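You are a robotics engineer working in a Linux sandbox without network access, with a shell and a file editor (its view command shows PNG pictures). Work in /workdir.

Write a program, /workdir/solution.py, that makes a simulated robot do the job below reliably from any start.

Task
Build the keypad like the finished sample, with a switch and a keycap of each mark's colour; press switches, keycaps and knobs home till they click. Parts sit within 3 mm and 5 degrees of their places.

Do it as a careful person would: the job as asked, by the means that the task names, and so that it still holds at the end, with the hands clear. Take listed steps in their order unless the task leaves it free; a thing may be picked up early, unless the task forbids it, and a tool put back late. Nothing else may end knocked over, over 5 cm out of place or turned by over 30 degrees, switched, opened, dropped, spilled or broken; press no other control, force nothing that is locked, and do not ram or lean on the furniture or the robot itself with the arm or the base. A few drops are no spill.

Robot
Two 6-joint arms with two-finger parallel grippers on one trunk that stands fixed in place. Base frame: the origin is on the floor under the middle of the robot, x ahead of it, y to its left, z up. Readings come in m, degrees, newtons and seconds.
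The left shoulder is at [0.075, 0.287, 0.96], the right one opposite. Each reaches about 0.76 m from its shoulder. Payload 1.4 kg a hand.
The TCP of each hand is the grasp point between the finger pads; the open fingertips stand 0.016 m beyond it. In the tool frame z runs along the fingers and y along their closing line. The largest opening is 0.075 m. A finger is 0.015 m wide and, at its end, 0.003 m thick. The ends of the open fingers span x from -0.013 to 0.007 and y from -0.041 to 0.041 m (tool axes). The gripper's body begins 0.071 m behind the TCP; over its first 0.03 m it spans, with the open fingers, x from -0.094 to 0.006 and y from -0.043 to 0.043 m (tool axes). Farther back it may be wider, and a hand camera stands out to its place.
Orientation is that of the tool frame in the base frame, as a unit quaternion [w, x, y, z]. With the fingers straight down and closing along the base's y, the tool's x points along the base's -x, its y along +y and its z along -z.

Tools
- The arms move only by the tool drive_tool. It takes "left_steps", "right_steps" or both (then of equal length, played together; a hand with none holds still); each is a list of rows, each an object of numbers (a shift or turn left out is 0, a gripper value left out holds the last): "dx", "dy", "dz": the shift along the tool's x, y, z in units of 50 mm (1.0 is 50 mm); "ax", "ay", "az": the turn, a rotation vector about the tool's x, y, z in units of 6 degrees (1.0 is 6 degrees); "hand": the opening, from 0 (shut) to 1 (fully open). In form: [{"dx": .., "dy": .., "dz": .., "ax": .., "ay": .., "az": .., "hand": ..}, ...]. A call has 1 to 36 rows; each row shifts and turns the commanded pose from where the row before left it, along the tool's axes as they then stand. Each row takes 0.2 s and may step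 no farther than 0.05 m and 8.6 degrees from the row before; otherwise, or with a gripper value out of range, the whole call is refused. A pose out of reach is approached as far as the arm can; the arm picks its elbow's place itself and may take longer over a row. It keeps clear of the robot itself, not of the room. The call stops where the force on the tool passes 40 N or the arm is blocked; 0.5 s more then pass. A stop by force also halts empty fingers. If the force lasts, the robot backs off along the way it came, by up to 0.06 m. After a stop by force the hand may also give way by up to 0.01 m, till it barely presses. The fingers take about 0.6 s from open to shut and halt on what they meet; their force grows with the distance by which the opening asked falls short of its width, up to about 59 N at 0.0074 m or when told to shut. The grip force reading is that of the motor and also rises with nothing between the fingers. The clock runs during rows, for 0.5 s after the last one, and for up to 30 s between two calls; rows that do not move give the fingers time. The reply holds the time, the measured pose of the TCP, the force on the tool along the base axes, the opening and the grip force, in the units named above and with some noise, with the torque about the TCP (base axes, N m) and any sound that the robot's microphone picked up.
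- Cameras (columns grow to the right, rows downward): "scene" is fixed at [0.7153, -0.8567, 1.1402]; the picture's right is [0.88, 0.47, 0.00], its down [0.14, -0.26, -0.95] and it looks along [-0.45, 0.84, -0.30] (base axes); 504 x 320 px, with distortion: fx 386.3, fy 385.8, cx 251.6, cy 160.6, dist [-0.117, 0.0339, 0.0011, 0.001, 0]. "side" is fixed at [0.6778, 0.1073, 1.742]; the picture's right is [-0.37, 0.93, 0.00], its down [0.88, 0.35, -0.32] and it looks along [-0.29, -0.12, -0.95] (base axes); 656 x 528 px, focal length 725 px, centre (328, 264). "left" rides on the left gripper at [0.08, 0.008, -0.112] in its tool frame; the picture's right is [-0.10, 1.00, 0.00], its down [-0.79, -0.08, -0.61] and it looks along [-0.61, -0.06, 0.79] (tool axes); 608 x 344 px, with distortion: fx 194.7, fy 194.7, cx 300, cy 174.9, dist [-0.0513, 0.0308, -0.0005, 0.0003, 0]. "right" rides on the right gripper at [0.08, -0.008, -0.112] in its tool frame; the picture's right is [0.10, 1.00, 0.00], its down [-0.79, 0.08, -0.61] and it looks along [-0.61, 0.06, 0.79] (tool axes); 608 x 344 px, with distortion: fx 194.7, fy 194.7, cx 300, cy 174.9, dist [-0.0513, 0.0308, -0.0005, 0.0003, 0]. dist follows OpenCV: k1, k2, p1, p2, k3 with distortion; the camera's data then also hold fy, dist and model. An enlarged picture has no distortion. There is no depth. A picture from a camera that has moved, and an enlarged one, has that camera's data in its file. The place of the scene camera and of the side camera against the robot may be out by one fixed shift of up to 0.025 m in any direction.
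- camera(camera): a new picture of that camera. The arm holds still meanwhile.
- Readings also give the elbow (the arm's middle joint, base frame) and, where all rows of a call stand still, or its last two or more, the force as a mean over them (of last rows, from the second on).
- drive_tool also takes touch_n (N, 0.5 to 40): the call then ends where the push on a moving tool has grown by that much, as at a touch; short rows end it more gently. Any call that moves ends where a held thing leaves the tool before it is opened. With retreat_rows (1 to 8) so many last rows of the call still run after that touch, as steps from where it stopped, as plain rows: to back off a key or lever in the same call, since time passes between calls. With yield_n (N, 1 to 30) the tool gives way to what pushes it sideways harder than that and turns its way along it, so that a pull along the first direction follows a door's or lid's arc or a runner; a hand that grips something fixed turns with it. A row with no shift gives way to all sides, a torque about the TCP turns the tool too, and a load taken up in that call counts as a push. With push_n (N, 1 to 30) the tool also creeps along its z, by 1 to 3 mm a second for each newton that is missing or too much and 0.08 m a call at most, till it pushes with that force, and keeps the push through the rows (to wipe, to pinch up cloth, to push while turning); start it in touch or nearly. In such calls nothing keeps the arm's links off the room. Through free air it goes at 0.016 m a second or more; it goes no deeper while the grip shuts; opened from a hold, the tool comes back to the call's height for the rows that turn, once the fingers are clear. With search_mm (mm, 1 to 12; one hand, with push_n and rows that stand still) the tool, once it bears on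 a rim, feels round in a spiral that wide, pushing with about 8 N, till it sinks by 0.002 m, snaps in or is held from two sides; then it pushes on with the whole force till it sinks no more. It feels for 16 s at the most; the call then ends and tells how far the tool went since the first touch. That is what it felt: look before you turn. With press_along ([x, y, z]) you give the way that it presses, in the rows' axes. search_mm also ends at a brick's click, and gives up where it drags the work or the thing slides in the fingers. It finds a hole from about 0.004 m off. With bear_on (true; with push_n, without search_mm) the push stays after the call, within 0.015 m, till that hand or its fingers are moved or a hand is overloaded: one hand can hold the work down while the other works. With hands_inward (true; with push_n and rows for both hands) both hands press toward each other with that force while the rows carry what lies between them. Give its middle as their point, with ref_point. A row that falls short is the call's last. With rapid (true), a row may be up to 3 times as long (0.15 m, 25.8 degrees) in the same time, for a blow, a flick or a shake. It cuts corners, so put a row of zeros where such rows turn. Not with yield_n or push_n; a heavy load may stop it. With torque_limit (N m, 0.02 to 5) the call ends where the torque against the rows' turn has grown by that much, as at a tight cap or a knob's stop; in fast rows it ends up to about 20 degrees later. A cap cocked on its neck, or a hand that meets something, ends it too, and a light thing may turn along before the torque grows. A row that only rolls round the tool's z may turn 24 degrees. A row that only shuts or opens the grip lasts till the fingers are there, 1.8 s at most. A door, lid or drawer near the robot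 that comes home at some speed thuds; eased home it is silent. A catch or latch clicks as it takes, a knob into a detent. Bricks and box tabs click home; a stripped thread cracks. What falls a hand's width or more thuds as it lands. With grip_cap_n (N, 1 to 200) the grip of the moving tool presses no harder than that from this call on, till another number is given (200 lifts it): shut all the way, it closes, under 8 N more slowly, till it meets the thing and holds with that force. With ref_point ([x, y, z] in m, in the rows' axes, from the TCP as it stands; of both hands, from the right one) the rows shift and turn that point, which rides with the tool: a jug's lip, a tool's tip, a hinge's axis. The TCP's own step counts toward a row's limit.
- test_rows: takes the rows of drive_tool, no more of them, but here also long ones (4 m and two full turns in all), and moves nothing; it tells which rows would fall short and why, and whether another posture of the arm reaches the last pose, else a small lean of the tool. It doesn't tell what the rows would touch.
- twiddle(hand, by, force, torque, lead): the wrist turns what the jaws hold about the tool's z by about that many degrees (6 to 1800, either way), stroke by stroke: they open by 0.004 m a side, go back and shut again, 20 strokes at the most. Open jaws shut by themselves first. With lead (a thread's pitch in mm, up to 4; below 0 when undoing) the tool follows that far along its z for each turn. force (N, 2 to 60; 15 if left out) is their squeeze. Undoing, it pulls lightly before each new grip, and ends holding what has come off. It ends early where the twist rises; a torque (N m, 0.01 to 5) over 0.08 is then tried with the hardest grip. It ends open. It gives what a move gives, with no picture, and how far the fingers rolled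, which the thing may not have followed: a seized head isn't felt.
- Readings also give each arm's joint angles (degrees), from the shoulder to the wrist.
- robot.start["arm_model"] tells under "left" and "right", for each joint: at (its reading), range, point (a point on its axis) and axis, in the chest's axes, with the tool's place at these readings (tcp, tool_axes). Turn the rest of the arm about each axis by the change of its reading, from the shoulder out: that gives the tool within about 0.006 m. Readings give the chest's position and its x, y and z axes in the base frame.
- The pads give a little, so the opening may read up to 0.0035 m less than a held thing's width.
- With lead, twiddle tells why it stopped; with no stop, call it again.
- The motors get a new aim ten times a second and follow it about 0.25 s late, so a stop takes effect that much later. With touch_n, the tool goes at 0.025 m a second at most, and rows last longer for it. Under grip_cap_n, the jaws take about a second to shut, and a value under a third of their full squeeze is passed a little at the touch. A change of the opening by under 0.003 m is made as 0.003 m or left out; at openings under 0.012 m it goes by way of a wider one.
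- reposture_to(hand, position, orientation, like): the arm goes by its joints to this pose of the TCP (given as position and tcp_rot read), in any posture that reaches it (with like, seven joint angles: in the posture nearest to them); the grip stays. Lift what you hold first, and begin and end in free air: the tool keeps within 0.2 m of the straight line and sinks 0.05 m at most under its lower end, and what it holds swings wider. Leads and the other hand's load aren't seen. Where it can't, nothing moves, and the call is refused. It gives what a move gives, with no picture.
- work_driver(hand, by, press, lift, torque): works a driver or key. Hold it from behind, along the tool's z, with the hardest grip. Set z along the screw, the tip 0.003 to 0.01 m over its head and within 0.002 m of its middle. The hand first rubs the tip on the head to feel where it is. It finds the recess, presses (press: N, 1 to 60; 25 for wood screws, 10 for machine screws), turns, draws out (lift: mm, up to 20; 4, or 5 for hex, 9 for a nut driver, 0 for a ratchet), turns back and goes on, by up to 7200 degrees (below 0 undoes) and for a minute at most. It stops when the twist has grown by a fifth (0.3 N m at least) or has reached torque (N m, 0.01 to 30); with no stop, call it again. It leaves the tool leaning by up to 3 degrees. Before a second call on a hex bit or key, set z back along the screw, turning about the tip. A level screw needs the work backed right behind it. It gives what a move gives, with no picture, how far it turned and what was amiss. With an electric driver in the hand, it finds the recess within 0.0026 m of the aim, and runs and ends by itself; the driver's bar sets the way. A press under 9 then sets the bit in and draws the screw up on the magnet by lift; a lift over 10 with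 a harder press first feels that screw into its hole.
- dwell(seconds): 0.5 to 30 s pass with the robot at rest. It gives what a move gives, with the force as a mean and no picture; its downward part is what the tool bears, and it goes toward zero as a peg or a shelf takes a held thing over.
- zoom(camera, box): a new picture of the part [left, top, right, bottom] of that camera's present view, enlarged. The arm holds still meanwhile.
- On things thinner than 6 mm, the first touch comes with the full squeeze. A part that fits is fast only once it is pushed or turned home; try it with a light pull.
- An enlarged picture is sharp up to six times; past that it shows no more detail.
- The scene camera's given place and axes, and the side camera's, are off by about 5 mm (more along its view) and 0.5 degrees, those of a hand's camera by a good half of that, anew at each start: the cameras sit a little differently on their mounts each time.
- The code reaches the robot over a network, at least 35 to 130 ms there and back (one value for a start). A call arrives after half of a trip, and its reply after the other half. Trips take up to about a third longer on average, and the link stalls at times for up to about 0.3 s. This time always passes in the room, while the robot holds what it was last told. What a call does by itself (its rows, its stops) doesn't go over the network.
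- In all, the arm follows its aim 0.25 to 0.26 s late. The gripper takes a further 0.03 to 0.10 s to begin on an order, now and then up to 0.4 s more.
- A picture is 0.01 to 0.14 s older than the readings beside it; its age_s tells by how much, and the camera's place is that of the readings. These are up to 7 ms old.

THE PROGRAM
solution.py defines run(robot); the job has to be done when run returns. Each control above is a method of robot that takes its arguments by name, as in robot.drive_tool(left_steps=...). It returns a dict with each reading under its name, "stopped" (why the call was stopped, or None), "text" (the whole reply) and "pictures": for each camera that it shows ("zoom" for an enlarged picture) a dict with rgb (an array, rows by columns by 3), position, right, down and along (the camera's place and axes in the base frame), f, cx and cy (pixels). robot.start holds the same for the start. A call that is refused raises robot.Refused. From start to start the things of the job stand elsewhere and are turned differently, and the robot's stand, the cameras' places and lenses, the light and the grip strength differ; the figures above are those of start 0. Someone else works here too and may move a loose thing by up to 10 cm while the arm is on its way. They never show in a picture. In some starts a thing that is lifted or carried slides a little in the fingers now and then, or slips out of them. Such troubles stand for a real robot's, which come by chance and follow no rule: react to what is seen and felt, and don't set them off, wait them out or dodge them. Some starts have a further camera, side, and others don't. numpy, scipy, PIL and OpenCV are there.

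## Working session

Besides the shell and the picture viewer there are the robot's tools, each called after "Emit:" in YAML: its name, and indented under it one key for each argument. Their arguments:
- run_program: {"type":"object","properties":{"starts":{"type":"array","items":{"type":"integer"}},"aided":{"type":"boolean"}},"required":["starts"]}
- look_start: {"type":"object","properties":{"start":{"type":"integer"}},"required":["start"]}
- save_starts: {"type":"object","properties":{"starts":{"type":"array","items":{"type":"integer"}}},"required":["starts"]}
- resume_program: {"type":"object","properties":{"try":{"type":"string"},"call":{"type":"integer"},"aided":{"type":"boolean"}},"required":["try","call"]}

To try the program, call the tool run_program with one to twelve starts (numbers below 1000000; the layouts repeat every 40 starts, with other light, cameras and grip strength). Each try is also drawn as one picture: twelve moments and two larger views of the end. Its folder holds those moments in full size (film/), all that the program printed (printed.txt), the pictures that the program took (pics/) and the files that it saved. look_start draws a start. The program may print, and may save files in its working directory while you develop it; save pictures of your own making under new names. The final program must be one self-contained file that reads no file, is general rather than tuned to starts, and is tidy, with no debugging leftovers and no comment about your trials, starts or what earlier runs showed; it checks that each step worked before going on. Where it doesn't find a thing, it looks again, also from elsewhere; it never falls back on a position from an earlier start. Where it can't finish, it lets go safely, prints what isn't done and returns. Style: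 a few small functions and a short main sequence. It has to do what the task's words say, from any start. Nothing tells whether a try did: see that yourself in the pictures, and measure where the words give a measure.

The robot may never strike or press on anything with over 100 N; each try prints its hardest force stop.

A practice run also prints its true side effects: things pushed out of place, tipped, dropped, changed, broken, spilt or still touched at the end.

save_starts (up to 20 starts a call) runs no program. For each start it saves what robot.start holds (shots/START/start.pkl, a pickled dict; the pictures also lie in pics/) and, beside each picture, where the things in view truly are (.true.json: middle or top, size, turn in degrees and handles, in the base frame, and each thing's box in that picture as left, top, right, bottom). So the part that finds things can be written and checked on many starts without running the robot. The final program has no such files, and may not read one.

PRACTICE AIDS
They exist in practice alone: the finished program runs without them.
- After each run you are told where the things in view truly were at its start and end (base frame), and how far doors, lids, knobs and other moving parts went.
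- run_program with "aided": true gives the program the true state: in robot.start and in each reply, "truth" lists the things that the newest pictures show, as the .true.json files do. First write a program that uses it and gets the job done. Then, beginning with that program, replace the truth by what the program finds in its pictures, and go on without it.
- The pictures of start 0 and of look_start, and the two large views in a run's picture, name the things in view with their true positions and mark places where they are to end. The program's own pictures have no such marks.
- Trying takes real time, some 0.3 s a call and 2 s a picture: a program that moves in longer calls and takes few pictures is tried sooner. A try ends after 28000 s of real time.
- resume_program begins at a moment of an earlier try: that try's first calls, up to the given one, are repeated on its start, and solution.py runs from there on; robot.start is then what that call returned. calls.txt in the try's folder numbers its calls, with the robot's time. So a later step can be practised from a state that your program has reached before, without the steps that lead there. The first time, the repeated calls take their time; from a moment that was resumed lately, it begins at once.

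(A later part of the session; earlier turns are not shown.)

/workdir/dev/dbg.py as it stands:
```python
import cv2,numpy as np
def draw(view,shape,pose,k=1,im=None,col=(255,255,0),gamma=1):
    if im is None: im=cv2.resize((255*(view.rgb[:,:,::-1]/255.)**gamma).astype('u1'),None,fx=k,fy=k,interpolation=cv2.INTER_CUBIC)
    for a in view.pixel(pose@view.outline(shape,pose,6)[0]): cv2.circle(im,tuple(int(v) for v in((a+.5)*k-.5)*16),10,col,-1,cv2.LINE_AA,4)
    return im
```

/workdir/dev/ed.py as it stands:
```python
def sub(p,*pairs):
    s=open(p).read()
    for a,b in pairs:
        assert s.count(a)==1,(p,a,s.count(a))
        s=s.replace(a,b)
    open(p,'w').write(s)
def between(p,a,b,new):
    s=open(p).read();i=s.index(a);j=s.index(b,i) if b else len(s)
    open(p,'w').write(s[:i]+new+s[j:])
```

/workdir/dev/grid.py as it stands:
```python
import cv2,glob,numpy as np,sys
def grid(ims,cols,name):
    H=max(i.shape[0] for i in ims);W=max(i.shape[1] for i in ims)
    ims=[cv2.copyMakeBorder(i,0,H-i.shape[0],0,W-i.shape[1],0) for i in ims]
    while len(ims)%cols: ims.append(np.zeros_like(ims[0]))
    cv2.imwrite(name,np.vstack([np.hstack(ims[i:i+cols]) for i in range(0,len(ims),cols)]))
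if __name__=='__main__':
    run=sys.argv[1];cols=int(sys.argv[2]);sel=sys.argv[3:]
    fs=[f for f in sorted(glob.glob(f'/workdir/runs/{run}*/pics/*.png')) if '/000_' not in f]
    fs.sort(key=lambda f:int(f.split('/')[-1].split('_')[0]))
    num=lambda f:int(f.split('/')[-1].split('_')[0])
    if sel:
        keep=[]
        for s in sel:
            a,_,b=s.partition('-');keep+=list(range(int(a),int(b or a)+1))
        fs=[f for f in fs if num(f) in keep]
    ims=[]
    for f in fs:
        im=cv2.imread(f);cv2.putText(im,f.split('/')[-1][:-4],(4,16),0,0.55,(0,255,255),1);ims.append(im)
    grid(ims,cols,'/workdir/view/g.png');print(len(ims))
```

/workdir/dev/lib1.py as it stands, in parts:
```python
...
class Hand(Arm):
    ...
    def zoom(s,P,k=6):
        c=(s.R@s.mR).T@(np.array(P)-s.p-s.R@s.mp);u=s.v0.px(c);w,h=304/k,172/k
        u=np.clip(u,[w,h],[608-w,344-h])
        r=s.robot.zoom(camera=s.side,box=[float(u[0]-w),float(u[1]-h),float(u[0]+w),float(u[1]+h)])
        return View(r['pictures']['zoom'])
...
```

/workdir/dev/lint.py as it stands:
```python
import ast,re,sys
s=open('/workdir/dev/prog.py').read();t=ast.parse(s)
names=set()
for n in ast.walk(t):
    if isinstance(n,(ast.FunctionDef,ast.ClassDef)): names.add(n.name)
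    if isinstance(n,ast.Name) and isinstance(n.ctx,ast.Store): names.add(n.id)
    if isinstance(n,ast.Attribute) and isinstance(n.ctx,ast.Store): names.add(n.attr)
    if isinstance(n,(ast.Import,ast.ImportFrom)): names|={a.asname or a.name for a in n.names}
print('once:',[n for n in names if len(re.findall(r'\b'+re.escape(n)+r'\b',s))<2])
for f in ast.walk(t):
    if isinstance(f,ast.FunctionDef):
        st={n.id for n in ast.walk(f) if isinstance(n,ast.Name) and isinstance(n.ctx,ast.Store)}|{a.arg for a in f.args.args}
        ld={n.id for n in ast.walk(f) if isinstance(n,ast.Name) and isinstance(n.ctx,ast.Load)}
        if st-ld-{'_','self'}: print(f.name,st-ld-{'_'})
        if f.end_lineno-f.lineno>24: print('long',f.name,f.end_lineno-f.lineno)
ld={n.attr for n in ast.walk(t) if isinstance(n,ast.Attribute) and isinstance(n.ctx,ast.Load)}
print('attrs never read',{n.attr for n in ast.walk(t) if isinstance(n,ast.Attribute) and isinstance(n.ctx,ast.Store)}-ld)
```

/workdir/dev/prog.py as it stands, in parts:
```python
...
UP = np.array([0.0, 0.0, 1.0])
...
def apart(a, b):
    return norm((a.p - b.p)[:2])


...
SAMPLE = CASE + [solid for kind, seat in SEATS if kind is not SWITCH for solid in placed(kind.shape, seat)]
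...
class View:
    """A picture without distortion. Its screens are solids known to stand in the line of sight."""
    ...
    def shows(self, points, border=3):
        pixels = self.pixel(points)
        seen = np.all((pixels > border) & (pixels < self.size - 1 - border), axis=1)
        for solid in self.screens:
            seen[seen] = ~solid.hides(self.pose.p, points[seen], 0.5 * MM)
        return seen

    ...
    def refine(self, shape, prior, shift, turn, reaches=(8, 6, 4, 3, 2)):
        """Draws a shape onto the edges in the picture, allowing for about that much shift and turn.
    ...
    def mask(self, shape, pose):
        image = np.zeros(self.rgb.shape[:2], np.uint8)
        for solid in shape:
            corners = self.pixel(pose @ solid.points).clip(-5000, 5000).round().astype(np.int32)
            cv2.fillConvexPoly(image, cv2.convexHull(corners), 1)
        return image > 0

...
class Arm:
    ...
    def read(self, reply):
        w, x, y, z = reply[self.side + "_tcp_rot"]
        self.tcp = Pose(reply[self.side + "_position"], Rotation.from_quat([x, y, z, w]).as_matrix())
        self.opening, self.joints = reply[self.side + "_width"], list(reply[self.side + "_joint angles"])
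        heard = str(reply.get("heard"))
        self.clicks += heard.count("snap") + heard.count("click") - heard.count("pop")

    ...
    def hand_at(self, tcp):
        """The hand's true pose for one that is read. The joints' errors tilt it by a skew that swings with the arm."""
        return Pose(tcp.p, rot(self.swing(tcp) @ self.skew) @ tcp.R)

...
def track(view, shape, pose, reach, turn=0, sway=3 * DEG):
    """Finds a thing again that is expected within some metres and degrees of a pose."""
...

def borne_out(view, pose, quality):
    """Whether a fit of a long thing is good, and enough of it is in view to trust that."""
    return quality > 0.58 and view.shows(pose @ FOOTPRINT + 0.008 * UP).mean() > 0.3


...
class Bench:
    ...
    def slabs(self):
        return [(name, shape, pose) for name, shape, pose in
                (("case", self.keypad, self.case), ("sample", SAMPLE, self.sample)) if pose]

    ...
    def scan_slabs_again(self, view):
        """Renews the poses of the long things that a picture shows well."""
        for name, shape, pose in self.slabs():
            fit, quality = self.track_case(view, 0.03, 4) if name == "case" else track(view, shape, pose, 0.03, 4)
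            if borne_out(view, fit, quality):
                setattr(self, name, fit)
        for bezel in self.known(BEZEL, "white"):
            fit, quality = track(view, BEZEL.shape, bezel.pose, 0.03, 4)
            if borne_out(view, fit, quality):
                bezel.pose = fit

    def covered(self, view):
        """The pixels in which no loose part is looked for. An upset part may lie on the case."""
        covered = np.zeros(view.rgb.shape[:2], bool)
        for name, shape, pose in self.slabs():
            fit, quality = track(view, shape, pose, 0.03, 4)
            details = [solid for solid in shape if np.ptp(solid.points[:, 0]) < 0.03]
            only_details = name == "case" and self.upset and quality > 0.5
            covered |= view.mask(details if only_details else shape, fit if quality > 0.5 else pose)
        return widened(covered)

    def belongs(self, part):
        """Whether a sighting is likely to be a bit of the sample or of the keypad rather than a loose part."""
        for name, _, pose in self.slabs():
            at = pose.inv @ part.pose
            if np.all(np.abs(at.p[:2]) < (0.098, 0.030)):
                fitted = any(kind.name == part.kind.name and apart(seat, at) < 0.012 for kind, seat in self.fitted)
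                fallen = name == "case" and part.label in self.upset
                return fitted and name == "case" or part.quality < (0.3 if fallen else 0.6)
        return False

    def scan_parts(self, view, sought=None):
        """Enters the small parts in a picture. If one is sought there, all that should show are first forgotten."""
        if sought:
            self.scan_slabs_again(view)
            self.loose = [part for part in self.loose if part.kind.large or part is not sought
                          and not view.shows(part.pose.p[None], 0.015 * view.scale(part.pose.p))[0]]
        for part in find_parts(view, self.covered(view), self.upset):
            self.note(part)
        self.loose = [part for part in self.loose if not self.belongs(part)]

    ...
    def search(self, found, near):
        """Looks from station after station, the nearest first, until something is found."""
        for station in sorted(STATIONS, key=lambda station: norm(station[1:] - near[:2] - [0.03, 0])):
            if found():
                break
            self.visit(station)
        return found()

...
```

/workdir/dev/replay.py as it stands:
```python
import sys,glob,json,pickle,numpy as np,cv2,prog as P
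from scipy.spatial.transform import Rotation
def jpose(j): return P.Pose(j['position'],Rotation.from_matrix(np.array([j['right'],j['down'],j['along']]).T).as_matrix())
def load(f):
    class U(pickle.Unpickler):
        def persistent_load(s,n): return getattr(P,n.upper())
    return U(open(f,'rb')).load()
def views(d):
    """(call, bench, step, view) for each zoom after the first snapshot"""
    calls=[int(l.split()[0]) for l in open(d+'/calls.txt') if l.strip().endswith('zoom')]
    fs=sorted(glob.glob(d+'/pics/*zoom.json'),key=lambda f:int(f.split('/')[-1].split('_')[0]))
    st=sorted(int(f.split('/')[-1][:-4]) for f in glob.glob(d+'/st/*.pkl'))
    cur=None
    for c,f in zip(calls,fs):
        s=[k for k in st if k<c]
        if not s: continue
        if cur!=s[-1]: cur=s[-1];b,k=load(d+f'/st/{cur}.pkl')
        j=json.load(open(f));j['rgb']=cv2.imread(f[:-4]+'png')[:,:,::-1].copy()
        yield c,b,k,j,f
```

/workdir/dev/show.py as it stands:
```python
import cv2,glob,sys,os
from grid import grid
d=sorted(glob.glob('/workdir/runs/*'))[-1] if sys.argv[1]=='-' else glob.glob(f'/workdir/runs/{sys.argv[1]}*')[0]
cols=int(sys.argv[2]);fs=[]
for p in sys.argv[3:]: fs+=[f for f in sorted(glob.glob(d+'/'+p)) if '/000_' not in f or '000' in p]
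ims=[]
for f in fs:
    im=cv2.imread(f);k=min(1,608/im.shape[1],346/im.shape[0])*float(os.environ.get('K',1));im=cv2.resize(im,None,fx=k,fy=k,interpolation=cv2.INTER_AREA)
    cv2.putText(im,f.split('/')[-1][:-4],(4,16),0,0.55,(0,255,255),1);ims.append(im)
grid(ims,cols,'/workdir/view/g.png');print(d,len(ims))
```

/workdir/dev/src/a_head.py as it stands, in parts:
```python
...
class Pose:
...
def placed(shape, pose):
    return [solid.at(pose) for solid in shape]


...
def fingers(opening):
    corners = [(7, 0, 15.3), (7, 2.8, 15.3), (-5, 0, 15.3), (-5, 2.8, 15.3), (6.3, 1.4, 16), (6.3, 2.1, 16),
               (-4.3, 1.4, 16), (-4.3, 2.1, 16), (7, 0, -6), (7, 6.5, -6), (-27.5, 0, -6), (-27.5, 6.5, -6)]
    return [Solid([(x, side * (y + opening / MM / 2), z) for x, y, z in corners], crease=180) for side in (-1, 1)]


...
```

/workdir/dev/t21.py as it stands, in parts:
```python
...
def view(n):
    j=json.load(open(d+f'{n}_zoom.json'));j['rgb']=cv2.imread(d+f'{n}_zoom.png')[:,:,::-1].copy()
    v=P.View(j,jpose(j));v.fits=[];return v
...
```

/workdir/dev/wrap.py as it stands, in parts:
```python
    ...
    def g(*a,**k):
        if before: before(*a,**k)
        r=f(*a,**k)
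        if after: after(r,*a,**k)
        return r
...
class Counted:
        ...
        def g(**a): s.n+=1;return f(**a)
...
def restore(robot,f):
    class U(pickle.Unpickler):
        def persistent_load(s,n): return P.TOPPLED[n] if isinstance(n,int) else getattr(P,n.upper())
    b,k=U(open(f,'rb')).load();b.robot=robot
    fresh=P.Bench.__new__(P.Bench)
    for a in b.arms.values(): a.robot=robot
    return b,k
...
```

```bash
cd /workdir; sed -n '/== brass/,$p' runs/041_start6011/log.txt | grep -v 'Not done' | cut -c1-210 | head -70
```

```text
== brass knob t=219.5 real 136
  scan v031 16 []
  scan v032 16 []
  plan w20 brass knob right cost 6.3  tilt 4 from <[ 485.2 -182.6  751.2] [-0.2 -0.  -0.1]> q0.68 to <[460. -70. 750.] [  0.   0. -60.]> STOP-OVER
   take v033 q0.61 tip [-7.1  4.2 23.4] lean 1.5
   take v034 q0.59 tip [-4.6 -0.5  5.2] lean 1.4
  gripped 18.8 lag [-0.8 -1.9 -2.9]
  scan v035 16 []
  plan w20 brass knob left cost 4.6  tilt 24 from <[458.2 -81.9 756.4] [  1.6   0.7 -30. ]> q0.68 to <[-76.   0.  22.] [ 0.  0. 15.]> 
   take v036 q0.73 tip [-2.2  1.3 20.3] lean 1.1
   take v037 q0.66 tip [-2.1  2.3  5.9] lean 1.1
  gripped 18.8 lag [-3.1 -0.8 -4.2]
   SLID <[1.5 0.  1.7] [ 0.  -1.2  0.1]>
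   see v038 W case q0.88 lean 0.0 agree 6 held q0.17/0.76/0.72/0.75/0.53/0.74/0.43/0.30/0.37/0.33/0.92 d[0. 0. 0.] rel <[ 6.3  1.6 35.7] [-0.4 -0.8  1.4]> rim 11.4
   see v039  case q0.78 lean 2.2 agree 2 held q0.69 d[-0.4 -0.1  0.1] rel <[-4.  -4.8 22.6] [1.9 0.1 0.3]> rim 11.4
   see v040  case q0.89 lean 2.1 agree 4 held q0.73 d[-0.4 -0.1  0.2] rel <[-1.2  1.  15.7] [-0.2  0.2  0.1]> rim 11.4
   see v041  case q0.78 lean 2.0 agree 3 held q0.70 d[-0.4 -0.1  0.1] rel <[-1.3  0.4 10.4] [ 0.5  0.1 -0. ]> rim 11.4
   press 3.5
   see v042  case q0.77 lean 2.0 agree 3 held q0.73 d[-0.4 -0.1  0.1] rel <[-1.2  0.4 10.4] [0.3 0.2 0.5]> rim 11.4
   press 9
  heard snap
   press 16
   see v043  case q0.86 lean 2.1 agree 3
  inspect v044 <[ 0.4  0.1 -0.4] [-0.7  0.3 -0. ]> q0.91
#### step 14 call 180
== brass knob t=321.2 real 202
  scan v045 15 []
  scan v046 15 []
  scan v047 15 []
  plan w20 brass knob left cost 0.0  tilt 0 from <[532.5 198.3 757.5] [  0.3   0.9 -90. ]> q0.49 to <[76.  0. 22.] [0. 0. 0.]> 
   take v048 q0.41 tip [-5.6  0.2 21.6] lean 3.5
!! brass knob: it is not where it was seen
== brass knob t=342.6 real 218
  scan v049 15 [(('knob', 'brass'), 6, <[533.6 192.6 745.6] [  1.7  -2.  172.7]>, np.float64(0.62)), (('knob', 'brass'), 6, <[586.5 204.5 744.4] [  -1.7    3.2 -165.7]>, np.float64(0.49))]
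  scan v050 14 [(('knob', 'brass'), 6, <[536.2 206.9 742.8] [-0.5 -3.2  0.9]>, 0.5)]
  scan v051 15 [(('knob', 'brass'), 6, <[588.1 213.7 744.7] [  -1.9    3.2 -149.3]>, 0.53), (('knob', 'brass'), False, <[532.7 199.5 753.5] [ 0.2  0.4 -0.1]>, 0.44)]
  plan w20 brass knob left cost 5.7 TOPPLED6 tilt 32 from <[588.1 213.7 744.7] [  -1.9    3.2 -149.3]> q0.53 to <[540. 150. 757.] [ 33.4 -57.8  53.4]> STOP-OVER
!! brass knob: it is not where it was seen
== brass knob t=380.3 real 241
  scan v052 14 [(('knob', 'brass'), 6, <[542.3 199.7 746.2] [ -0.7  -2.1 -28.1]>, np.float64(0.41))]
  scan v053 15 [(('knob', 'brass'), False, <[538.2 196.9 755.1] [13.1  0.3  0.1]>, 0.65), (('knob', 'brass'), 6, <[583.3 219.2 760.3] [-0.7  2.2 -7. ]>, 0.44)]
  plan w20 brass knob left cost 0.1  tilt 0 from <[538.2 196.9 755.1] [   7.6   13.9 -119.3]> q0.65 to <[76.  0. 22.] [0. 0. 0.]> 
!! brass knob: it is not where it was seen
== brass knob t=402.4 real 254
  scan v054 14 [(('knob', 'brass'), 6, <[618.8 232.2 740.7] [ 1.6  1.6 83.9]>, 0.5)]
  plan w20 brass knob left cost 10.8 TOPPLED6 tilt 32 from <[618.8 232.2 740.7] [ 1.6  1.6 83.9]> q0.50 to <[530.  200.  756.1] [ 13.6 -50.8  27.9]> STOP-OVER
!! brass knob: it is not where it was seen
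== brass knob t=417.9 real 264
  scan v055 14 [(('knob', 'brass'), 6, <[543.7 185.5 746.1] [  -3.8   -0.6 -108.1]>, np.float64(0.39))]
  scan v056 14 [(('knob', 'brass'), 6, <[542.7 195.7 751.7] [ -2.3  -3.  -89.1]>, np.float64(0.47))]
  scan v057 14 [(('knob', 'brass'), False, <[531.  194.4 754.5] [11.3 -2.7  0. ]>, 0.7)]
  plan w20 brass knob left cost 0.4  tilt 4 from <[531.  194.4 754.5] [ 11.7   3.5 -59.8]> q0.70 to <[76.  0. 22.] [0. 0. 0.]> 
   take v058 q0.64 tip [-9.8 -3.3 14.6] lean 13.0
   take v059 q0.63 tip [-5.6 -1.5  2.7] lean 12.8
   take v060 q0.61 tip [-6.2 -1.1  4.8] lean 13.0
  gripped 18.8 lag [-3.3 -0.5 -3. ]
   see v061 W case q0.96 lean 0.0 agree 2 held q0.61/0.96 d[ 0.1 -0.1  0.1] rel <[ 4.7  2.3 29.7] [-0.3 -0.1  0. ]> rim 11.4
   see v062  case q0.82 lean 1.2 agree 0 held q0.72 d[ 0.3 -0.1 -0.2] rel <[ 1.2 -1.2 22. ] [1.1 0.1 0.3]> rim 11.4
   see v063  case q0.83 lean 1.4 agree 1 held q0.70 d[ 0.3 -0.1 -0.1] rel <[ 0.2 -0.5 17.5] [0.2 0.1 0.1]> rim 11.4
   see v064  case q0.87 lean 1.0 agree 0 held q0.71 d[ 0.3 -0.1 -0.2] rel <[-0.6 -0.2  9.7] [-0.5  0.1  0. ]> rim 11.4
   press 3.5
   see v065  case q0.99 lean 1.2 agree 0 held q0.74 d[ 0.3 -0.1 -0.2] rel <[-3.2 -0.2  9.8] [-0.3  0.3  0.3]> rim 11.4
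   see v066  case q0.98 lean 1.3 agree 1 held q0.69 d[ 0.2 -0.1 -0.1] rel <[-1.7  0.9  9.8] [ 0.1 -0.   0.2]> rim 11.4
   press 3.5
   see v067  case q0.98 lean 1.3 agree 0 held q0.74 d[ 0.2 -0.1  0. ] rel <[-1.8  0.9  9.9] [0.2 0.6 0.3]> rim 11.4
   see v068  case q0.98 lean 1.3 agree 0 held q0.72 d[ 0.3 -0.1 -0.2] rel <[0.1 0.2 8. ] [ 0.2 -0.   0.1]> rim 11.4
   press 9
  heard snap
   press 16
   see v069  case q0.83 lean 1.3 agree 1
```

```bash
cd /workdir/dev; grep '^case' ../runs/041_start6011/log.txt | cut -c1-200; K=0.8 python3 show.py 041_start6011 3 'v049*jpg' 'v05[0-7]*jpg'
```

```text
case <[575.2  71.7 753.9] [  0.   -0.9 -90.9]> {'case': np.float64(0.6943637189988756), 'sample': np.float64(0.8099387131144258)} sample <[576.5 317.6 758.9] [ 0.2  0.3 92.5]> ['green', 'red', 'blue',
/workdir/runs/041_start6011 9
```

View /workdir/view/g.png

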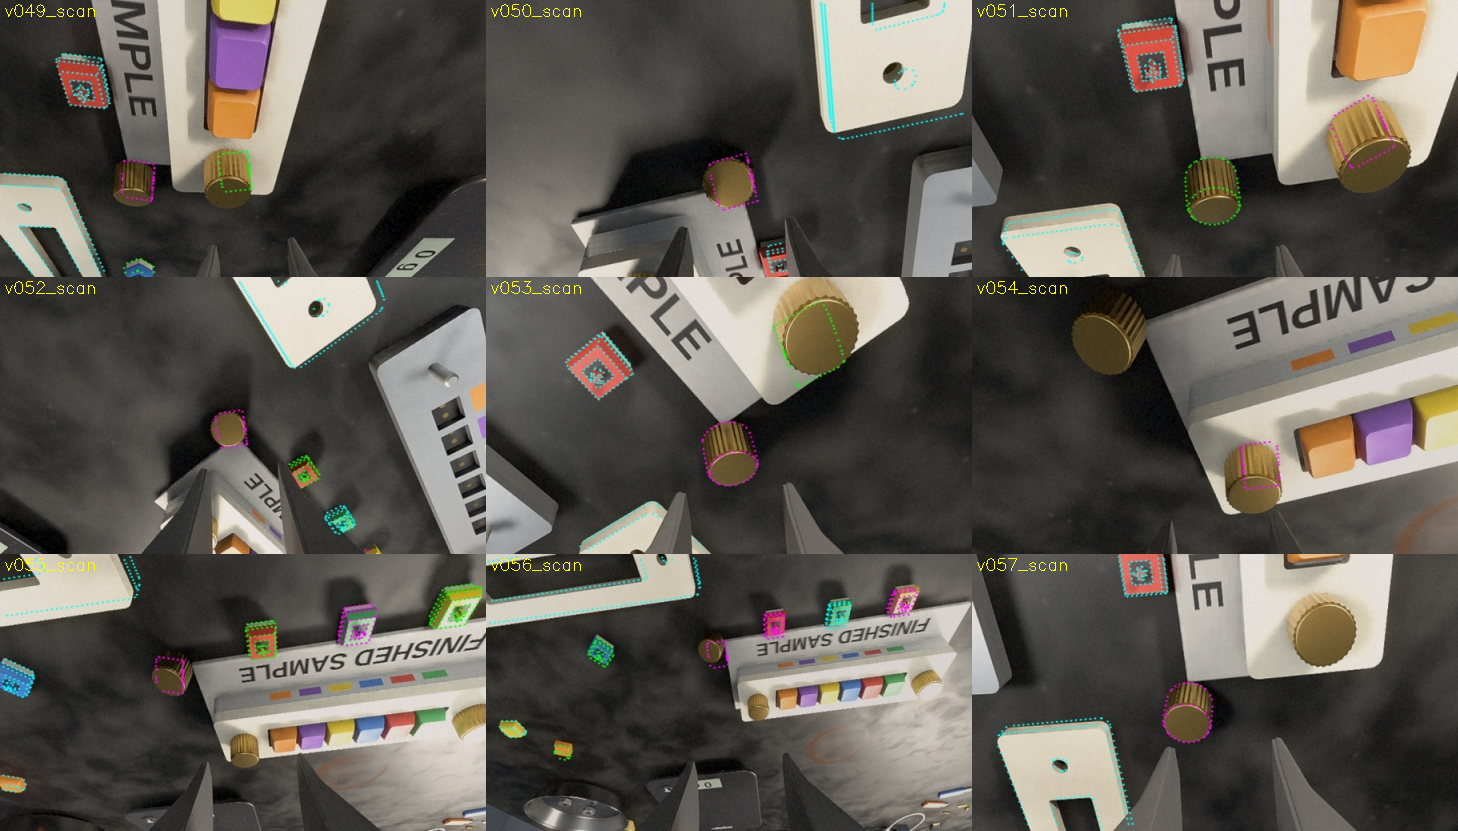

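```bash
cd /workdir/dev; cat > t23.py <<'EOF'
import sys,json,cv2,numpy as np,glob,pickle,re
import wrap,prog as P
from replay import jpose
from dbg import draw
from grid import grid
d='/workdir/runs/041_start6011'
b,k=wrap.restore(None,d+'/st/180.pkl');print(b.sample)
calls=[int(l.split()[0]) for l in open(d+'/calls.txt') if l.strip().endswith('zoom')]
fs=sorted(glob.glob(d+'/pics/*zoom.json'),key=lambda f:int(f.split('/')[-1].split('_')[0]))
ims=[];arm=b.arms['left']
for c,f in zip(calls,fs):
    j=json.load(open(f))
    if c<180 or j['f']>700 or len(ims)>11: continue
    j['rgb']=cv2.imread(f[:-4]+'png')[:,:,::-1].copy()
    hand=arm.hand_at(jpose(j)@arm.mount.inv);v=P.View(j,hand@arm.mount,P.placed(P.fingers(.04),hand))
    fit,q=P.track(v,P.SAMPLE,b.sample,.03,4)
    alts=[v.refine(P.SAMPLE,fit@P.Pose((k*P.PITCH/1000,0,0)),.01,3*P.DEG) for k in (-1,0,1)]
    print(c,fit,f'q{q:.2f} shown {v.shows(fit@P.FOOTPRINT+.008*P.UP).mean():.2f}',[(round(a[1],2),round(a[0].p[1]*1000)) for a in alts])
    im=draw(v,P.SAMPLE,b.sample,col=(255,0,255),gamma=.75);ims.append(cv2.resize(draw(v,P.SAMPLE,fit,im=im),None,fx=.8,fy=.8))
grid(ims,3,'/workdir/view/g.png')
EOF
python3 t23.py
```

```text
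<[575.9 335.3 757.7] [  0.3   1.3 -87.8]>
182 <[578.4 337.  758.5] [  3.9  -4.4 -88.8]> q0.70 shown 0.14 [(0.0, 356), (0.54, 336), (0.64, 318)]
184 <[575.1 334.  759.7] [ -1.3   1.3 -88.2]> q0.76 shown 0.29 [(0.58, 353), (0.76, 334), (0.8, 315)]
186 <[578.5 337.  758.3] [  3.5  -4.2 -88.5]> q0.73 shown 0.14 [(0.0, 356), (0.74, 337), (0.64, 318)]
194 <[575.4 334.  760.1] [ -1.2   1.3 -88.1]> q0.75 shown 0.29 [(0.61, 353), (0.75, 334), (0.81, 315)]
196 <[549.7 340.2 755.9] [ -0.4   3.1 -83. ]> q0.44 shown 0.07 [(0.0, 359), (0.58, 345), (0.23, 318)]
198 <[578.4 316.7 754.8] [ -5.  -11.  -88.3]> q0.36 shown 0.21 [(0.26, 332), (0.46, 314), (0.35, 295)]
205 <[579.4 337.1 754.5] [  1.2   3.5 -84.3]> q0.49 shown 0.21 [(0.48, 363), (0.52, 337), (0.58, 316)]
207 <[579.9 299.6 740.4] [-11.7 -10.4 -82.4]> q0.44 shown 0.21 [(0.49, 318), (0.46, 298), (0.25, 285)]
214 <[579.2 327.5 760.4] [ -0.8  -0.1 -85.1]> q0.67 shown 0.43 [(0.58, 347), (0.67, 327), (0.83, 309)]
220 <[576.9 307.  761.5] [ -0.9  -0.7 -87.9]> q0.87 shown 0.93 [(0.74, 326), (0.87, 307), (0.7, 288)]
222 <[575.  307.5 761.1] [ -0.8  -0.7 -88. ]> q0.89 shown 1.00 [(0.67, 326), (0.89, 308), (0.73, 288)]
224 <[579.2 305.  756.1] [ -1.2  -4.8 -88.4]> q0.70 shown 0.29 [(0.51, 325), (0.86, 306), (0.39, 288)]
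```

View /workdir/view/g.png

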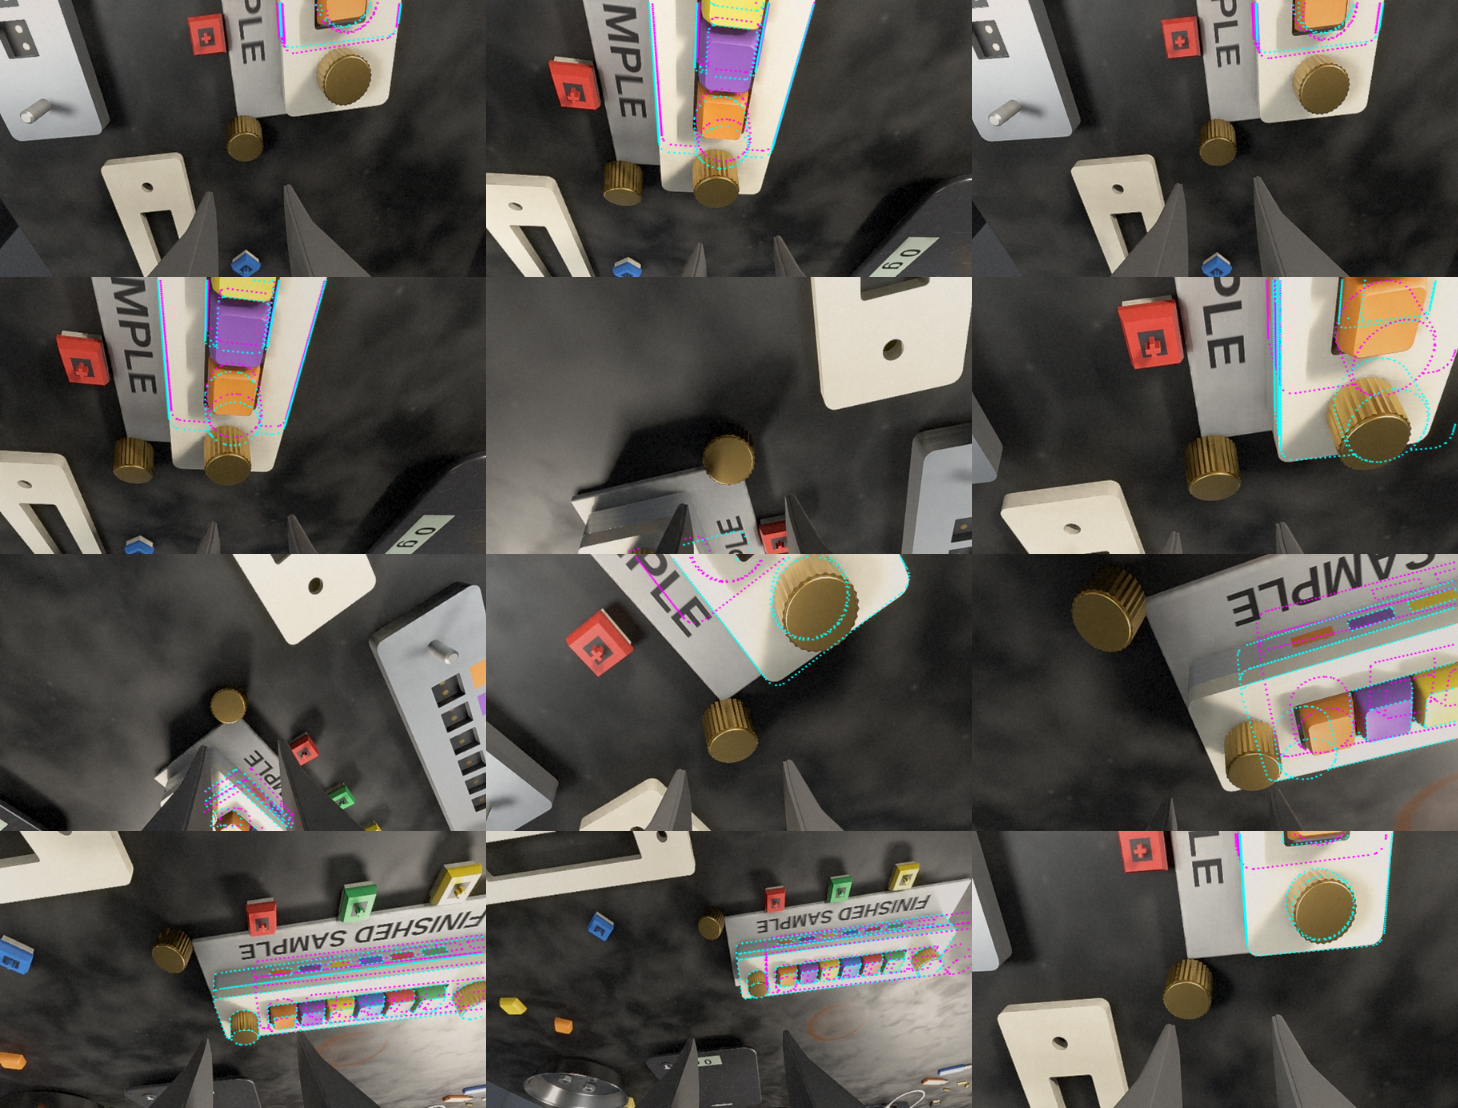

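```bash
cd /workdir/dev; python3 - <<'EOF'
from ed import *
sub('src/e_bench.py',
("def borne_out(view, pose, quality):","def borne_out(view, pose, quality, share=0.3):"),
("FOOTPRINT + 0.008 * UP).mean() > 0.3","FOOTPRINT + 0.008 * UP).mean() > share"),
("            if borne_out(view, fit, quality):\n                setattr(self, name, fit)","            if borne_out(view, fit, quality, 0.3 if name == \"case\" else 0.85):\n                setattr(self, name, fit)"),
("        covered = np.zeros(view.rgb.shape[:2], bool)\n        for name","        covered = view.mask(SAMPLE if self.sample else [], self.sample)\n        for name"),
)
between('src/e_bench.py',"    def belongs(self, part):","    def scan_parts(",'''    def belongs(self, part):
        """Whether a sighting is likely to be a bit of the sample or of the keypad rather than a loose part."""
        for name, _, pose in self.slabs():
            at = pose.inv @ part.pose
            if np.all(np.abs(at.p[:2]) < (0.098, 0.030)):
                fitted = any(kind.name == part.kind.name and apart(seat, at) < 0.012 for kind, seat in self.fitted)
                return name == "sample" or fitted or part.quality < (0.3 if part.label in self.upset else 0.6)
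        return False

''')
EOF
sh mk.sh; python3 lint.py; grep -n -A22 'def covered' prog.py; cd ..; python3 - <<'EOF'
import glob,json,numpy as np
for d,lo,hi in (('runs/040_start6006',1080,1300),('runs/040_start6019',900,1120)):
    calls=[l.split() for l in open(d+'/calls.txt') if l.strip().endswith('zoom')]
    fs=sorted(glob.glob(d+'/pics/*zoom.json'),key=lambda f:int(f.split('/')[-1].split('_')[0]))
    print(d,' '.join(f"{f.split('/')[-1][:3]}:{float(c[1]):.0f}/{json.load(open(f))['f']/195:.0f}" for c,f in zip(calls,fs) if lo<float(c[1])<hi))
EOF
```

```text
once: ['__matmul__', 'run']
long insert 32
scan_slabs {'hues'}
attrs never read set()
942:    def covered(self, view):
943-        """The pixels in which no loose part is looked for. An upset part may lie on the case."""
944-        covered = view.mask(SAMPLE if self.sample else [], self.sample)
945-        for name, shape, pose in self.slabs():
946-            fit, quality = track(view, shape, pose, 0.03, 4)
947-            details = [solid for solid in shape if np.ptp(solid.points[:, 0]) < 0.03]
948-            only_details = name == "case" and self.upset and quality > 0.5
949-            covered |= view.mask(details if only_details else shape, fit if quality > 0.5 else pose)
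950-        return widened(covered)
951-
952-    def belongs(self, part):
953-        """Whether a sighting is likely to be a bit of the sample or of the keypad rather than a loose part."""
954-        for name, _, pose in self.slabs():
955-            at = pose.inv @ part.pose
956-            if np.all(np.abs(at.p[:2]) < (0.098, 0.030)):
957-                fitted = any(kind.name == part.kind.name and apart(seat, at) < 0.012 for kind, seat in self.fitted)
958-                return name == "sample" or fitted or part.quality < (0.3 if part.label in self.upset else 0.6)
959-        return False
960-
961-    def scan_parts(self, view, sought=None):
962-        """Enters the small parts in a picture. If one is sought there, all that should show are first forgotten."""
963-        if sought:
964-            self.scan_slabs_again(view)
runs/040_start6006 663:1081/4 665:1086/4 667:1090/4 669:1096/4 671:1099/4 673:1104/4 682:1122/4 685:1132/2 690:1139/6 692:1142/6 705:1168/2 708:1174/6 710:1177/6 714:1184/2 716:1188/4 718:1191/4 727:1207/4 729:1211/3 733:1218/6 735:1222/6 737:1225/6 747:1245/3 750:1252/6 752:1255/6 756:1261/2 759:1265/4 761:1268/4 769:1283/4
runs/040_start6019 549:902/6 551:905/6 553:908/6 557:916/2 559:919/4 561:923/4 570:938/4 572:942/2 575:949/6 577:952/6 581:958/2 583:962/4 585:966/4 587:969/4 590:975/4 592:978/4 594:984/4 596:987/4 598:993/4 600:997/4 602:1003/4 604:1006/4 606:1012/4 608:1015/4 610:1021/4 612:1024/4 615:1030/4 617:1034/4 619:1040/4 621:1043/4 623:1046/4 625:1052/4 627:1056/4 629:1059/4 638:1072/2 641:1079/6 643:1082/6 648:1087/2 650:1092/4 652:1095/4 654:1098/4 662:1115/4
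```

```bash
cd /workdir/dev; K=0.6 python3 show.py 040_start6006 4 'pics/66[3579]_*png' 'pics/67[13]_*png' 'pics/68[25]_*png' 'pics/69[02]_*png' 'pics/70[58]_*png'; cp ../view/g.png ../view/a.png;  K=0.6 python3 show.py 040_start6019 4 'pics/577_*png' 'pics/58[1357]_*png' 'pics/59[0246]_*png' 'pics/60[04]_*png' 'pics/61[05]_*png' 'pics/62[39]_*png' 'pics/654_*png'; grep -E '^(6[0-9][0-9]) ' ../runs/040_start6006/calls.txt | awk '$1>=595 && $1<=650' | tr '\n' ';'
```

```text
/workdir/runs/040_start6006 12
/workdir/runs/040_start6019 16
600 1070.2 s drive_tool;601 1070.3 s zoom;602 1074.1 s drive_tool;603 1074.2 s zoom;604 1077.3 s drive_tool;605 1077.3 s zoom;606 1080.5 s drive_tool;607 1080.6 s zoom;608 1086.3 s drive_tool;609 1086.4 s zoom;610 1089.6 s drive_tool;611 1089.7 s zoom;612 1095.4 s drive_tool;613 1095.5 s zoom;614 1098.6 s drive_tool;615 1098.7 s zoom;616 1104.5 s drive_tool;617 1104.5 s zoom;618 1106.1 s drive_tool;619 1109.5 s drive_tool;620 1112.9 s drive_tool;621 1116.3 s drive_tool;622 1118.5 s drive_tool;623 1119.4 s drive_tool;624 1121.0 s drive_tool;625 1122.4 s drive_tool;626 1122.5 s zoom;627 1127.9 s drive_tool;628 1131.7 s drive_tool;629 1131.8 s zoom;630 1134.9 s drive_tool;631 1136.1 s drive_tool;632 1138.7 s drive_tool;633 1138.8 s zoom;634 1141.8 s drive_tool;635 1141.9 s zoom;636 1143.0 s drive_tool;637 1145.0 s drive_tool;638 1148.8 s drive_tool;639 1150.5 s drive_tool;640 1151.5 s drive_tool;641 1152.7 s drive_tool;642 1153.7 s drive_tool;643 1155.3 s drive_tool;644 1157.3 s drive_tool;645 1158.7 s drive_tool;646 1163.7 s drive_tool;647 1167.5 s drive_tool;648 1167.6 s zoom;649 1171.0 s drive_tool;650 1173.6 s drive_tool;
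```

View /workdir/view/a.png

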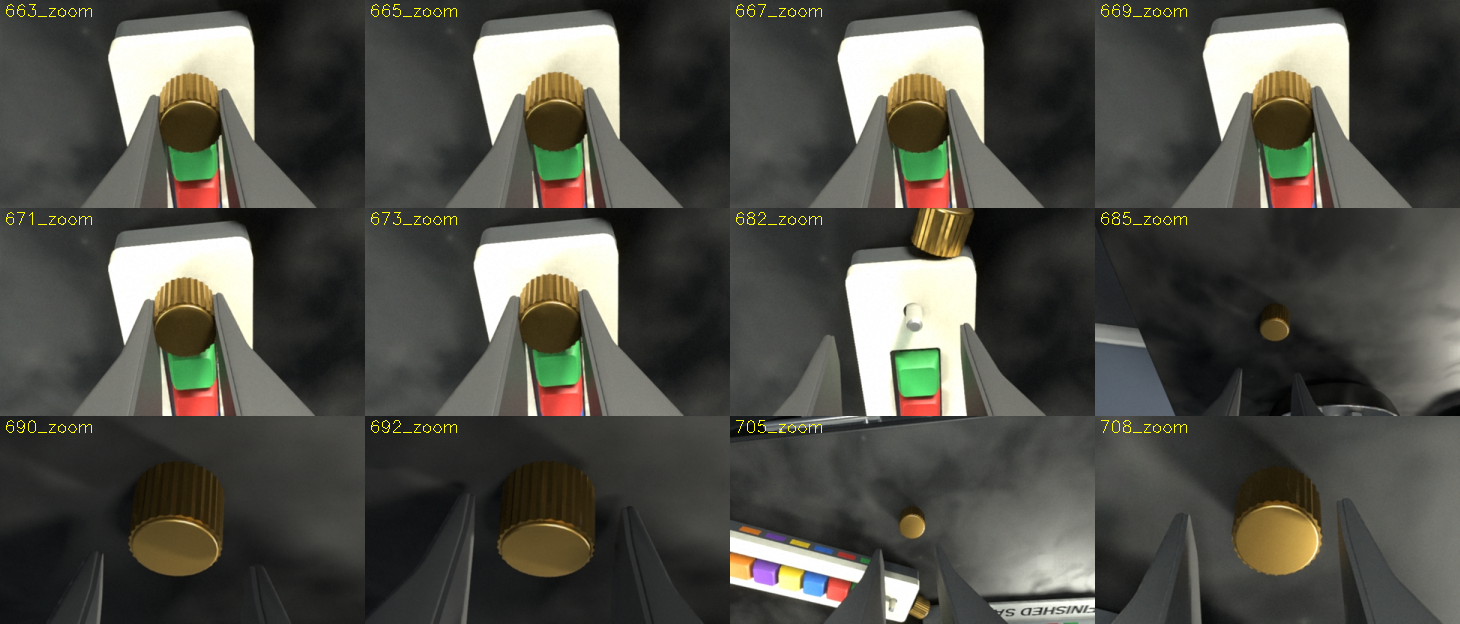

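View /workdir/view/g.png

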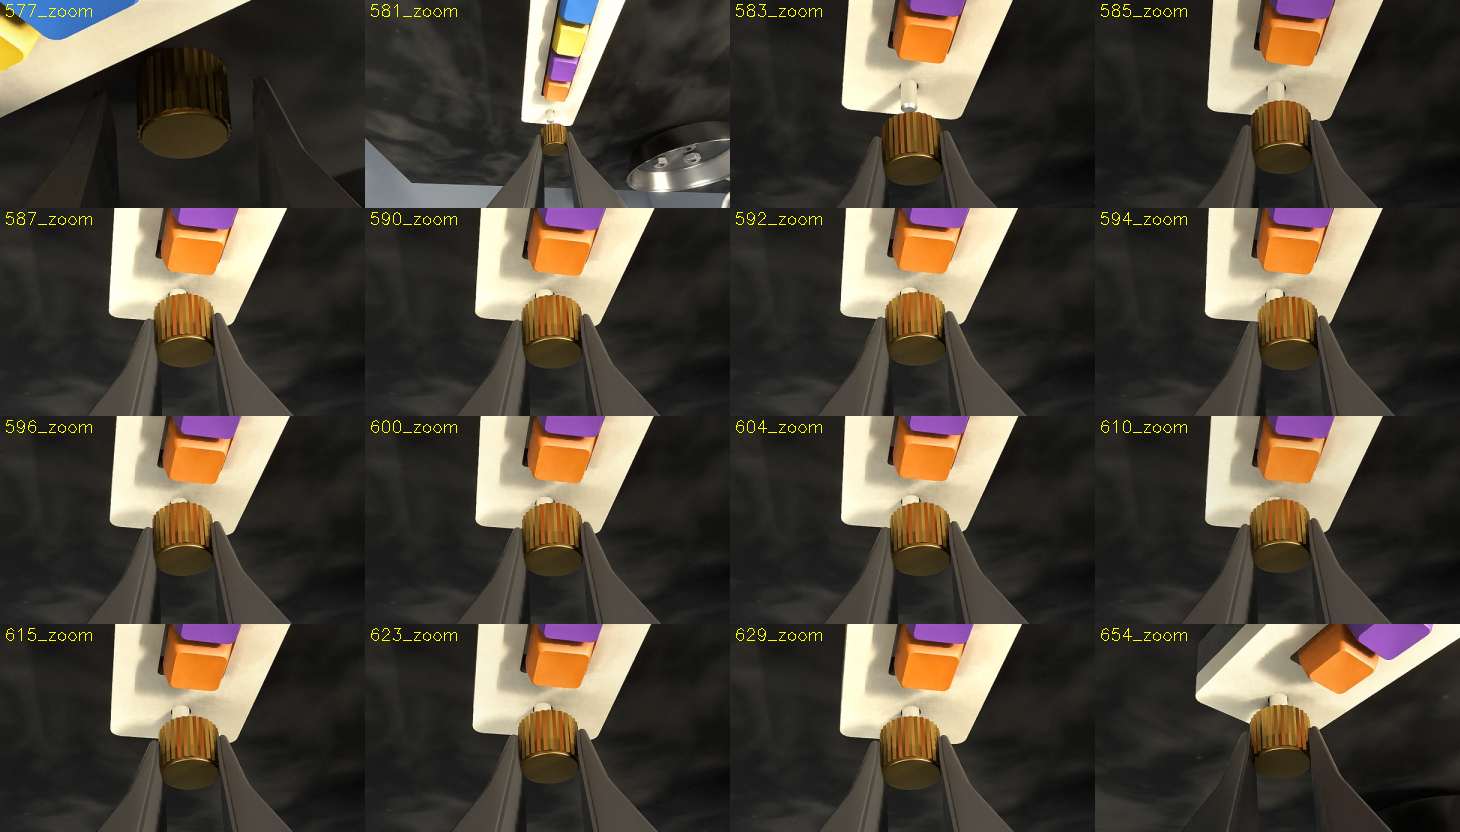

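```bash
cd /workdir; python3 - <<'EOF'
import glob,re
for f in sorted(glob.glob('runs/03[3-9]*/log.txt')):
    L=open(f).read()
    for seg in L.split('== ')[1:]:
        if not seg.startswith('brass') or 'rim' not in seg: continue
        o=[];tilt=re.findall(r'knob (\w)\w+ cost \S+ +tilt (\d+)',seg)
        for l in seg.split('\n'):
            m=re.search(r'rel <\[(.*?)\]',l)
            if m:
                v=[float(x) for x in m[1].split()]
                if v[2]<14: o.append(f'({v[0]:.1f},{v[1]:.1f},{v[2]:.1f})')
            elif 'press 3.5' in l: o.append('r')
            elif 'press' in l: o.append('P'+l.split()[1])
            elif 'snap' in l: o.append('*')
            elif 'POKE' in l or '!!' in l: o.append(l.strip()[-14:])
        print(f[5:8],f[14:18],''.join(tilt[-1]) if tilt else '',''.join(o)[:250])
EOF
```

```text
035 3009 l0 P9P16*P22
035 3016 l0 (0.6,0.3,8.4)P9*P16
035 3016 r0 (-1.4,-3.9,10.3)r(-1.5,-4.0,10.5)(0.2,-1.3,10.1)r(0.1,-1.5,10.3)(-1.3,-1.6,10.2)r(-1.3,-1.7,10.4)(2.4,-1.2,10.0)r(2.2,-1.2,10.3)(-0.5,-1.2,10.2)r(-0.6,-1.2,10.2)(-2.2,-1.9,10.4)r(-2.3,-2.0,10.2)P9*P16
036 2020 l8 (-1.4,1.7,10.1)r(-1.4,1.7,10.1)(-1.5,2.2,10.2)r(-1.6,2.2,10.2)(-3.5,2.4,10.1)r(-3.5,2.4,10.1)P9*P16
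036 2020 l0 P9*P16
036 3015 r4 (4.7,-1.6,10.1)(4.7,-1.6,10.1)P9P16P22P28ot in its seat
036 3015 r0 (0.4,-1.3,10.1)rP9P16*P22
037 3018 r0 P9*P16
037 3018 r0 P9*P16
037 4021 l0 P9*P16
037 4021 r0 (0.2,0.5,7.8)P9*P16
037 4023 l0 (0.2,0.2,7.7)*
037 4023 l0 P9*P16 orange keycap
037 4024 l16 P9*P16
037 4024 l0 P9P16*P22
037 4025 l0 (-0.2,-1.2,8.2)*
037 4025 l0 (-0.8,-0.2,9.2)rP9*P16
037 4026 r0 P9*P16
037 4026 r0 (-1.8,1.3,9.8)r(-2.0,-0.1,9.4)(0.1,0.5,8.0)*
037 4027 l20 P9*P16
037 4027 l0 P9*P16
037 4028 r0 P9*P16
037 4028 r16 P9*P16
038 4029 l0 (-1.1,1.6,9.2)r(-1.1,1.6,9.2)(-1.6,2.1,9.4)r(-1.6,2.1,9.4)(-3.3,0.6,9.3)r(-3.2,0.6,9.3)P9*P16
038 4029 l20 P9*P16
038 4030 l0 P9*P16
038 4030 l0 P9*P16
038 4034 l16 P9*P16
038 4034 r20 (-0.7,0.4,9.8)rP9*P16
038 4035 r0 (7.9,12.8,9.6)r(8.2,12.6,9.6)(26.2,-11.9,-7.8)(26.2,-11.9,-7.8)does not go in
038 4035 r0 P9*P16
038 4035 r0 P9P16P22*P28
038 4036 r0 (-0.0,0.7,8.6)rP9*P16
038 4036 l0 P9*P16
038 4038 r0 (-1.1,-0.3,9.2)r(-1.0,-0.1,9.0)(-1.2,-0.6,9.0)r(-1.2,-0.1,8.7)P9*P16
038 4038 r0 P9*P16
039 4023 l0 (0.5,-0.2,7.7)*
039 4023 l0 (0.1,0.3,7.8)P9*P16
039 4024 l16 P9*P16
039 4024 l0 (0.5,-0.1,7.2)P9*P16
039 4033 l0 P9*P16
039 4033 l0 P9*P16
039 4035 r0 P9*P16
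039 4035 r0 (-0.3,0.9,8.5)rP9*P16
039 4037 r0 (1.3,0.3,7.3)P9*P16
039 4037 r0 P9*P16
```

```bash
cd /workdir; python3 - <<'EOF'
import glob,re,collections
C=collections.Counter();N=collections.Counter()
for f in sorted(glob.glob('runs/03[3-9]*/log.txt')):
    L=open(f).read()
    for seg in L.split('== ')[1:]:
        k=seg.split()[1]
        if k not in('keycap','switch','bezel') or 'rim' not in seg: continue
        o=[];tilt=re.findall(k+r' (\w)\w+ cost \S+ +tilt (-?\d+)',seg);rim=float(re.search(r'rim (\S+)',seg)[1])
        for l in seg.split('\n'):
            m=re.search(r'rel <\[(.*?)\]',l)
            if m:
                v=[float(x) for x in m[1].split()]
                if v[2]<rim+1.5: o.append(f'({v[0]:.1f},{v[1]:.1f},{v[2]:.1f})')
            elif 'press 3.5' in l: o.append('r')
            elif 'press' in l: o.append('P'+l.split()[1])
            elif 'snap' in l: o.append('*')
            elif 'POKE' in l or '!!' in l: o.append('|'+l.strip()[-14:])
        s=''.join(o);N[k]+=1;C[k,s.count('(')]+=1
        if k=='keycap' and '|' in s or k!='keycap' and re.search(r'\|(?!POKE)',s) or s.count('(')>7: print(f[5:8],f[14:18],k,''.join(tilt[-1]) if tilt else '',s[:230])
print(N,sorted(C.items()))
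EOF
```

```text
035 3009 switch l0 (-0.5,-0.3,1.6)P9P14|: green switch
035 3009 switch l0 (-0.6,0.0,1.6)P9*P14|: green keycap
035 3009 keycap l4 (0.2,0.0,0.8)*P9|e: blue keycap
035 3016 switch r4 (0.7,-0.7,3.7)r(-0.1,-0.3,1.3)P9P14|POKEP9*P16|: green keycap
036 2020 switch l0 rrrr|does not go in
036 2020 switch l0 rrrr|does not go in
036 2020 switch l0 rrrrrr|does not go in
036 2020 switch l24 rrr|does not go in
036 2020 switch l0 rrrrrrr|does not go in
036 2020 switch l16 rr|does not go in
036 2020 switch l20 rrrr|does not go in
036 2020 keycap l16 (-0.3,0.3,1.5)*P9|ne: red keycap
036 2020 keycap l20 (0.3,0.5,1.0)*P9| orange keycap
036 3015 keycap r8 |re it was seen
036 3015 keycap r0 (-0.1,0.2,2.0)*P9| yellow keycap
036 3018 keycap r0 |reach this way
036 3018 keycap r24 (-0.6,-0.8,3.6)r(-0.7,-0.8,2.1)*P9|POKEP9P16P22P28|POKEP9P16P22P28|POKEP9P16P22P28|e: blue keycap
036 3018 keycap r20 (-0.5,-0.6,3.0)r(-0.6,-0.6,2.2)*P9|POKEP9P16P22P28|POKEP9P16P22P28|POKEP9P16P22P28| yellow keycap
036 3018 keycap r20 (0.3,-0.7,3.2)r(0.3,-0.7,1.5)P9*P16|POKEP9P16P22P28|POKEP9P16P22P28|POKEP9P16P22P28| purple keycap
036 3018 keycap r20 r(-0.8,-0.9,2.9)r(0.0,-0.9,2.9)r(-0.6,-0.9,2.9)r(0.1,-0.9,2.9)(-0.1,-0.9,2.9)r(0.2,-0.9,2.9)(-0.7,-0.9,2.9)r(0.2,-0.9,2.8)(3.2,-0.6,4.9)(-0.3,-0.9,2.8)r(0.2,-0.9,2.8)(-3.6,-0.4,5.1)(4.6,-0.6,4.8)|does not go in
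036 3018 keycap r24 (-0.5,-1.0,3.3)r(-0.3,-1.0,3.2)(-0.3,-1.0,3.4)r(-0.3,-1.0,3.2)(-0.9,-1.0,3.3)r(-0.4,-1.0,3.2)(-1.5,-1.0,3.3)r(-0.5,-1.0,3.2)(-2.0,-0.9,4.0)(-0.9,-1.0,3.2)r(-0.6,-1.0,3.3)(-2.6,-0.7,5.3)|does not go in
036 3018 keycap r24 (-0.4,-0.8,3.0)r(-0.0,-0.7,2.9)rr(-3.1,-0.4,5.2)(-0.0,-0.8,3.0)r(-0.0,-0.7,3.0)(-2.9,-0.4,5.2)|does not go in
036 3018 bezel r4 |reach this way
036 3018 bezel r16 |reach this way
037 4024 bezel l12 |reach this way|re it was seen
038 4038 switch l20 |re it was seen
Counter({'switch': 147, 'keycap': 142, 'bezel': 26}) [(('bezel', 0), 22), (('bezel', 1), 2), (('bezel', 2), 1), (('bezel', 3), 1), (('keycap', 0), 2), (('keycap', 1), 130), (('keycap', 2), 6), (('keycap', 3), 1), (('keycap', 6), 1), (('keycap', 12), 1), (('keycap', 13), 1), (('switch', 0), 15), (('switch', 1), 122), (('switch', 2), 9), (('switch', 3), 1)]
```

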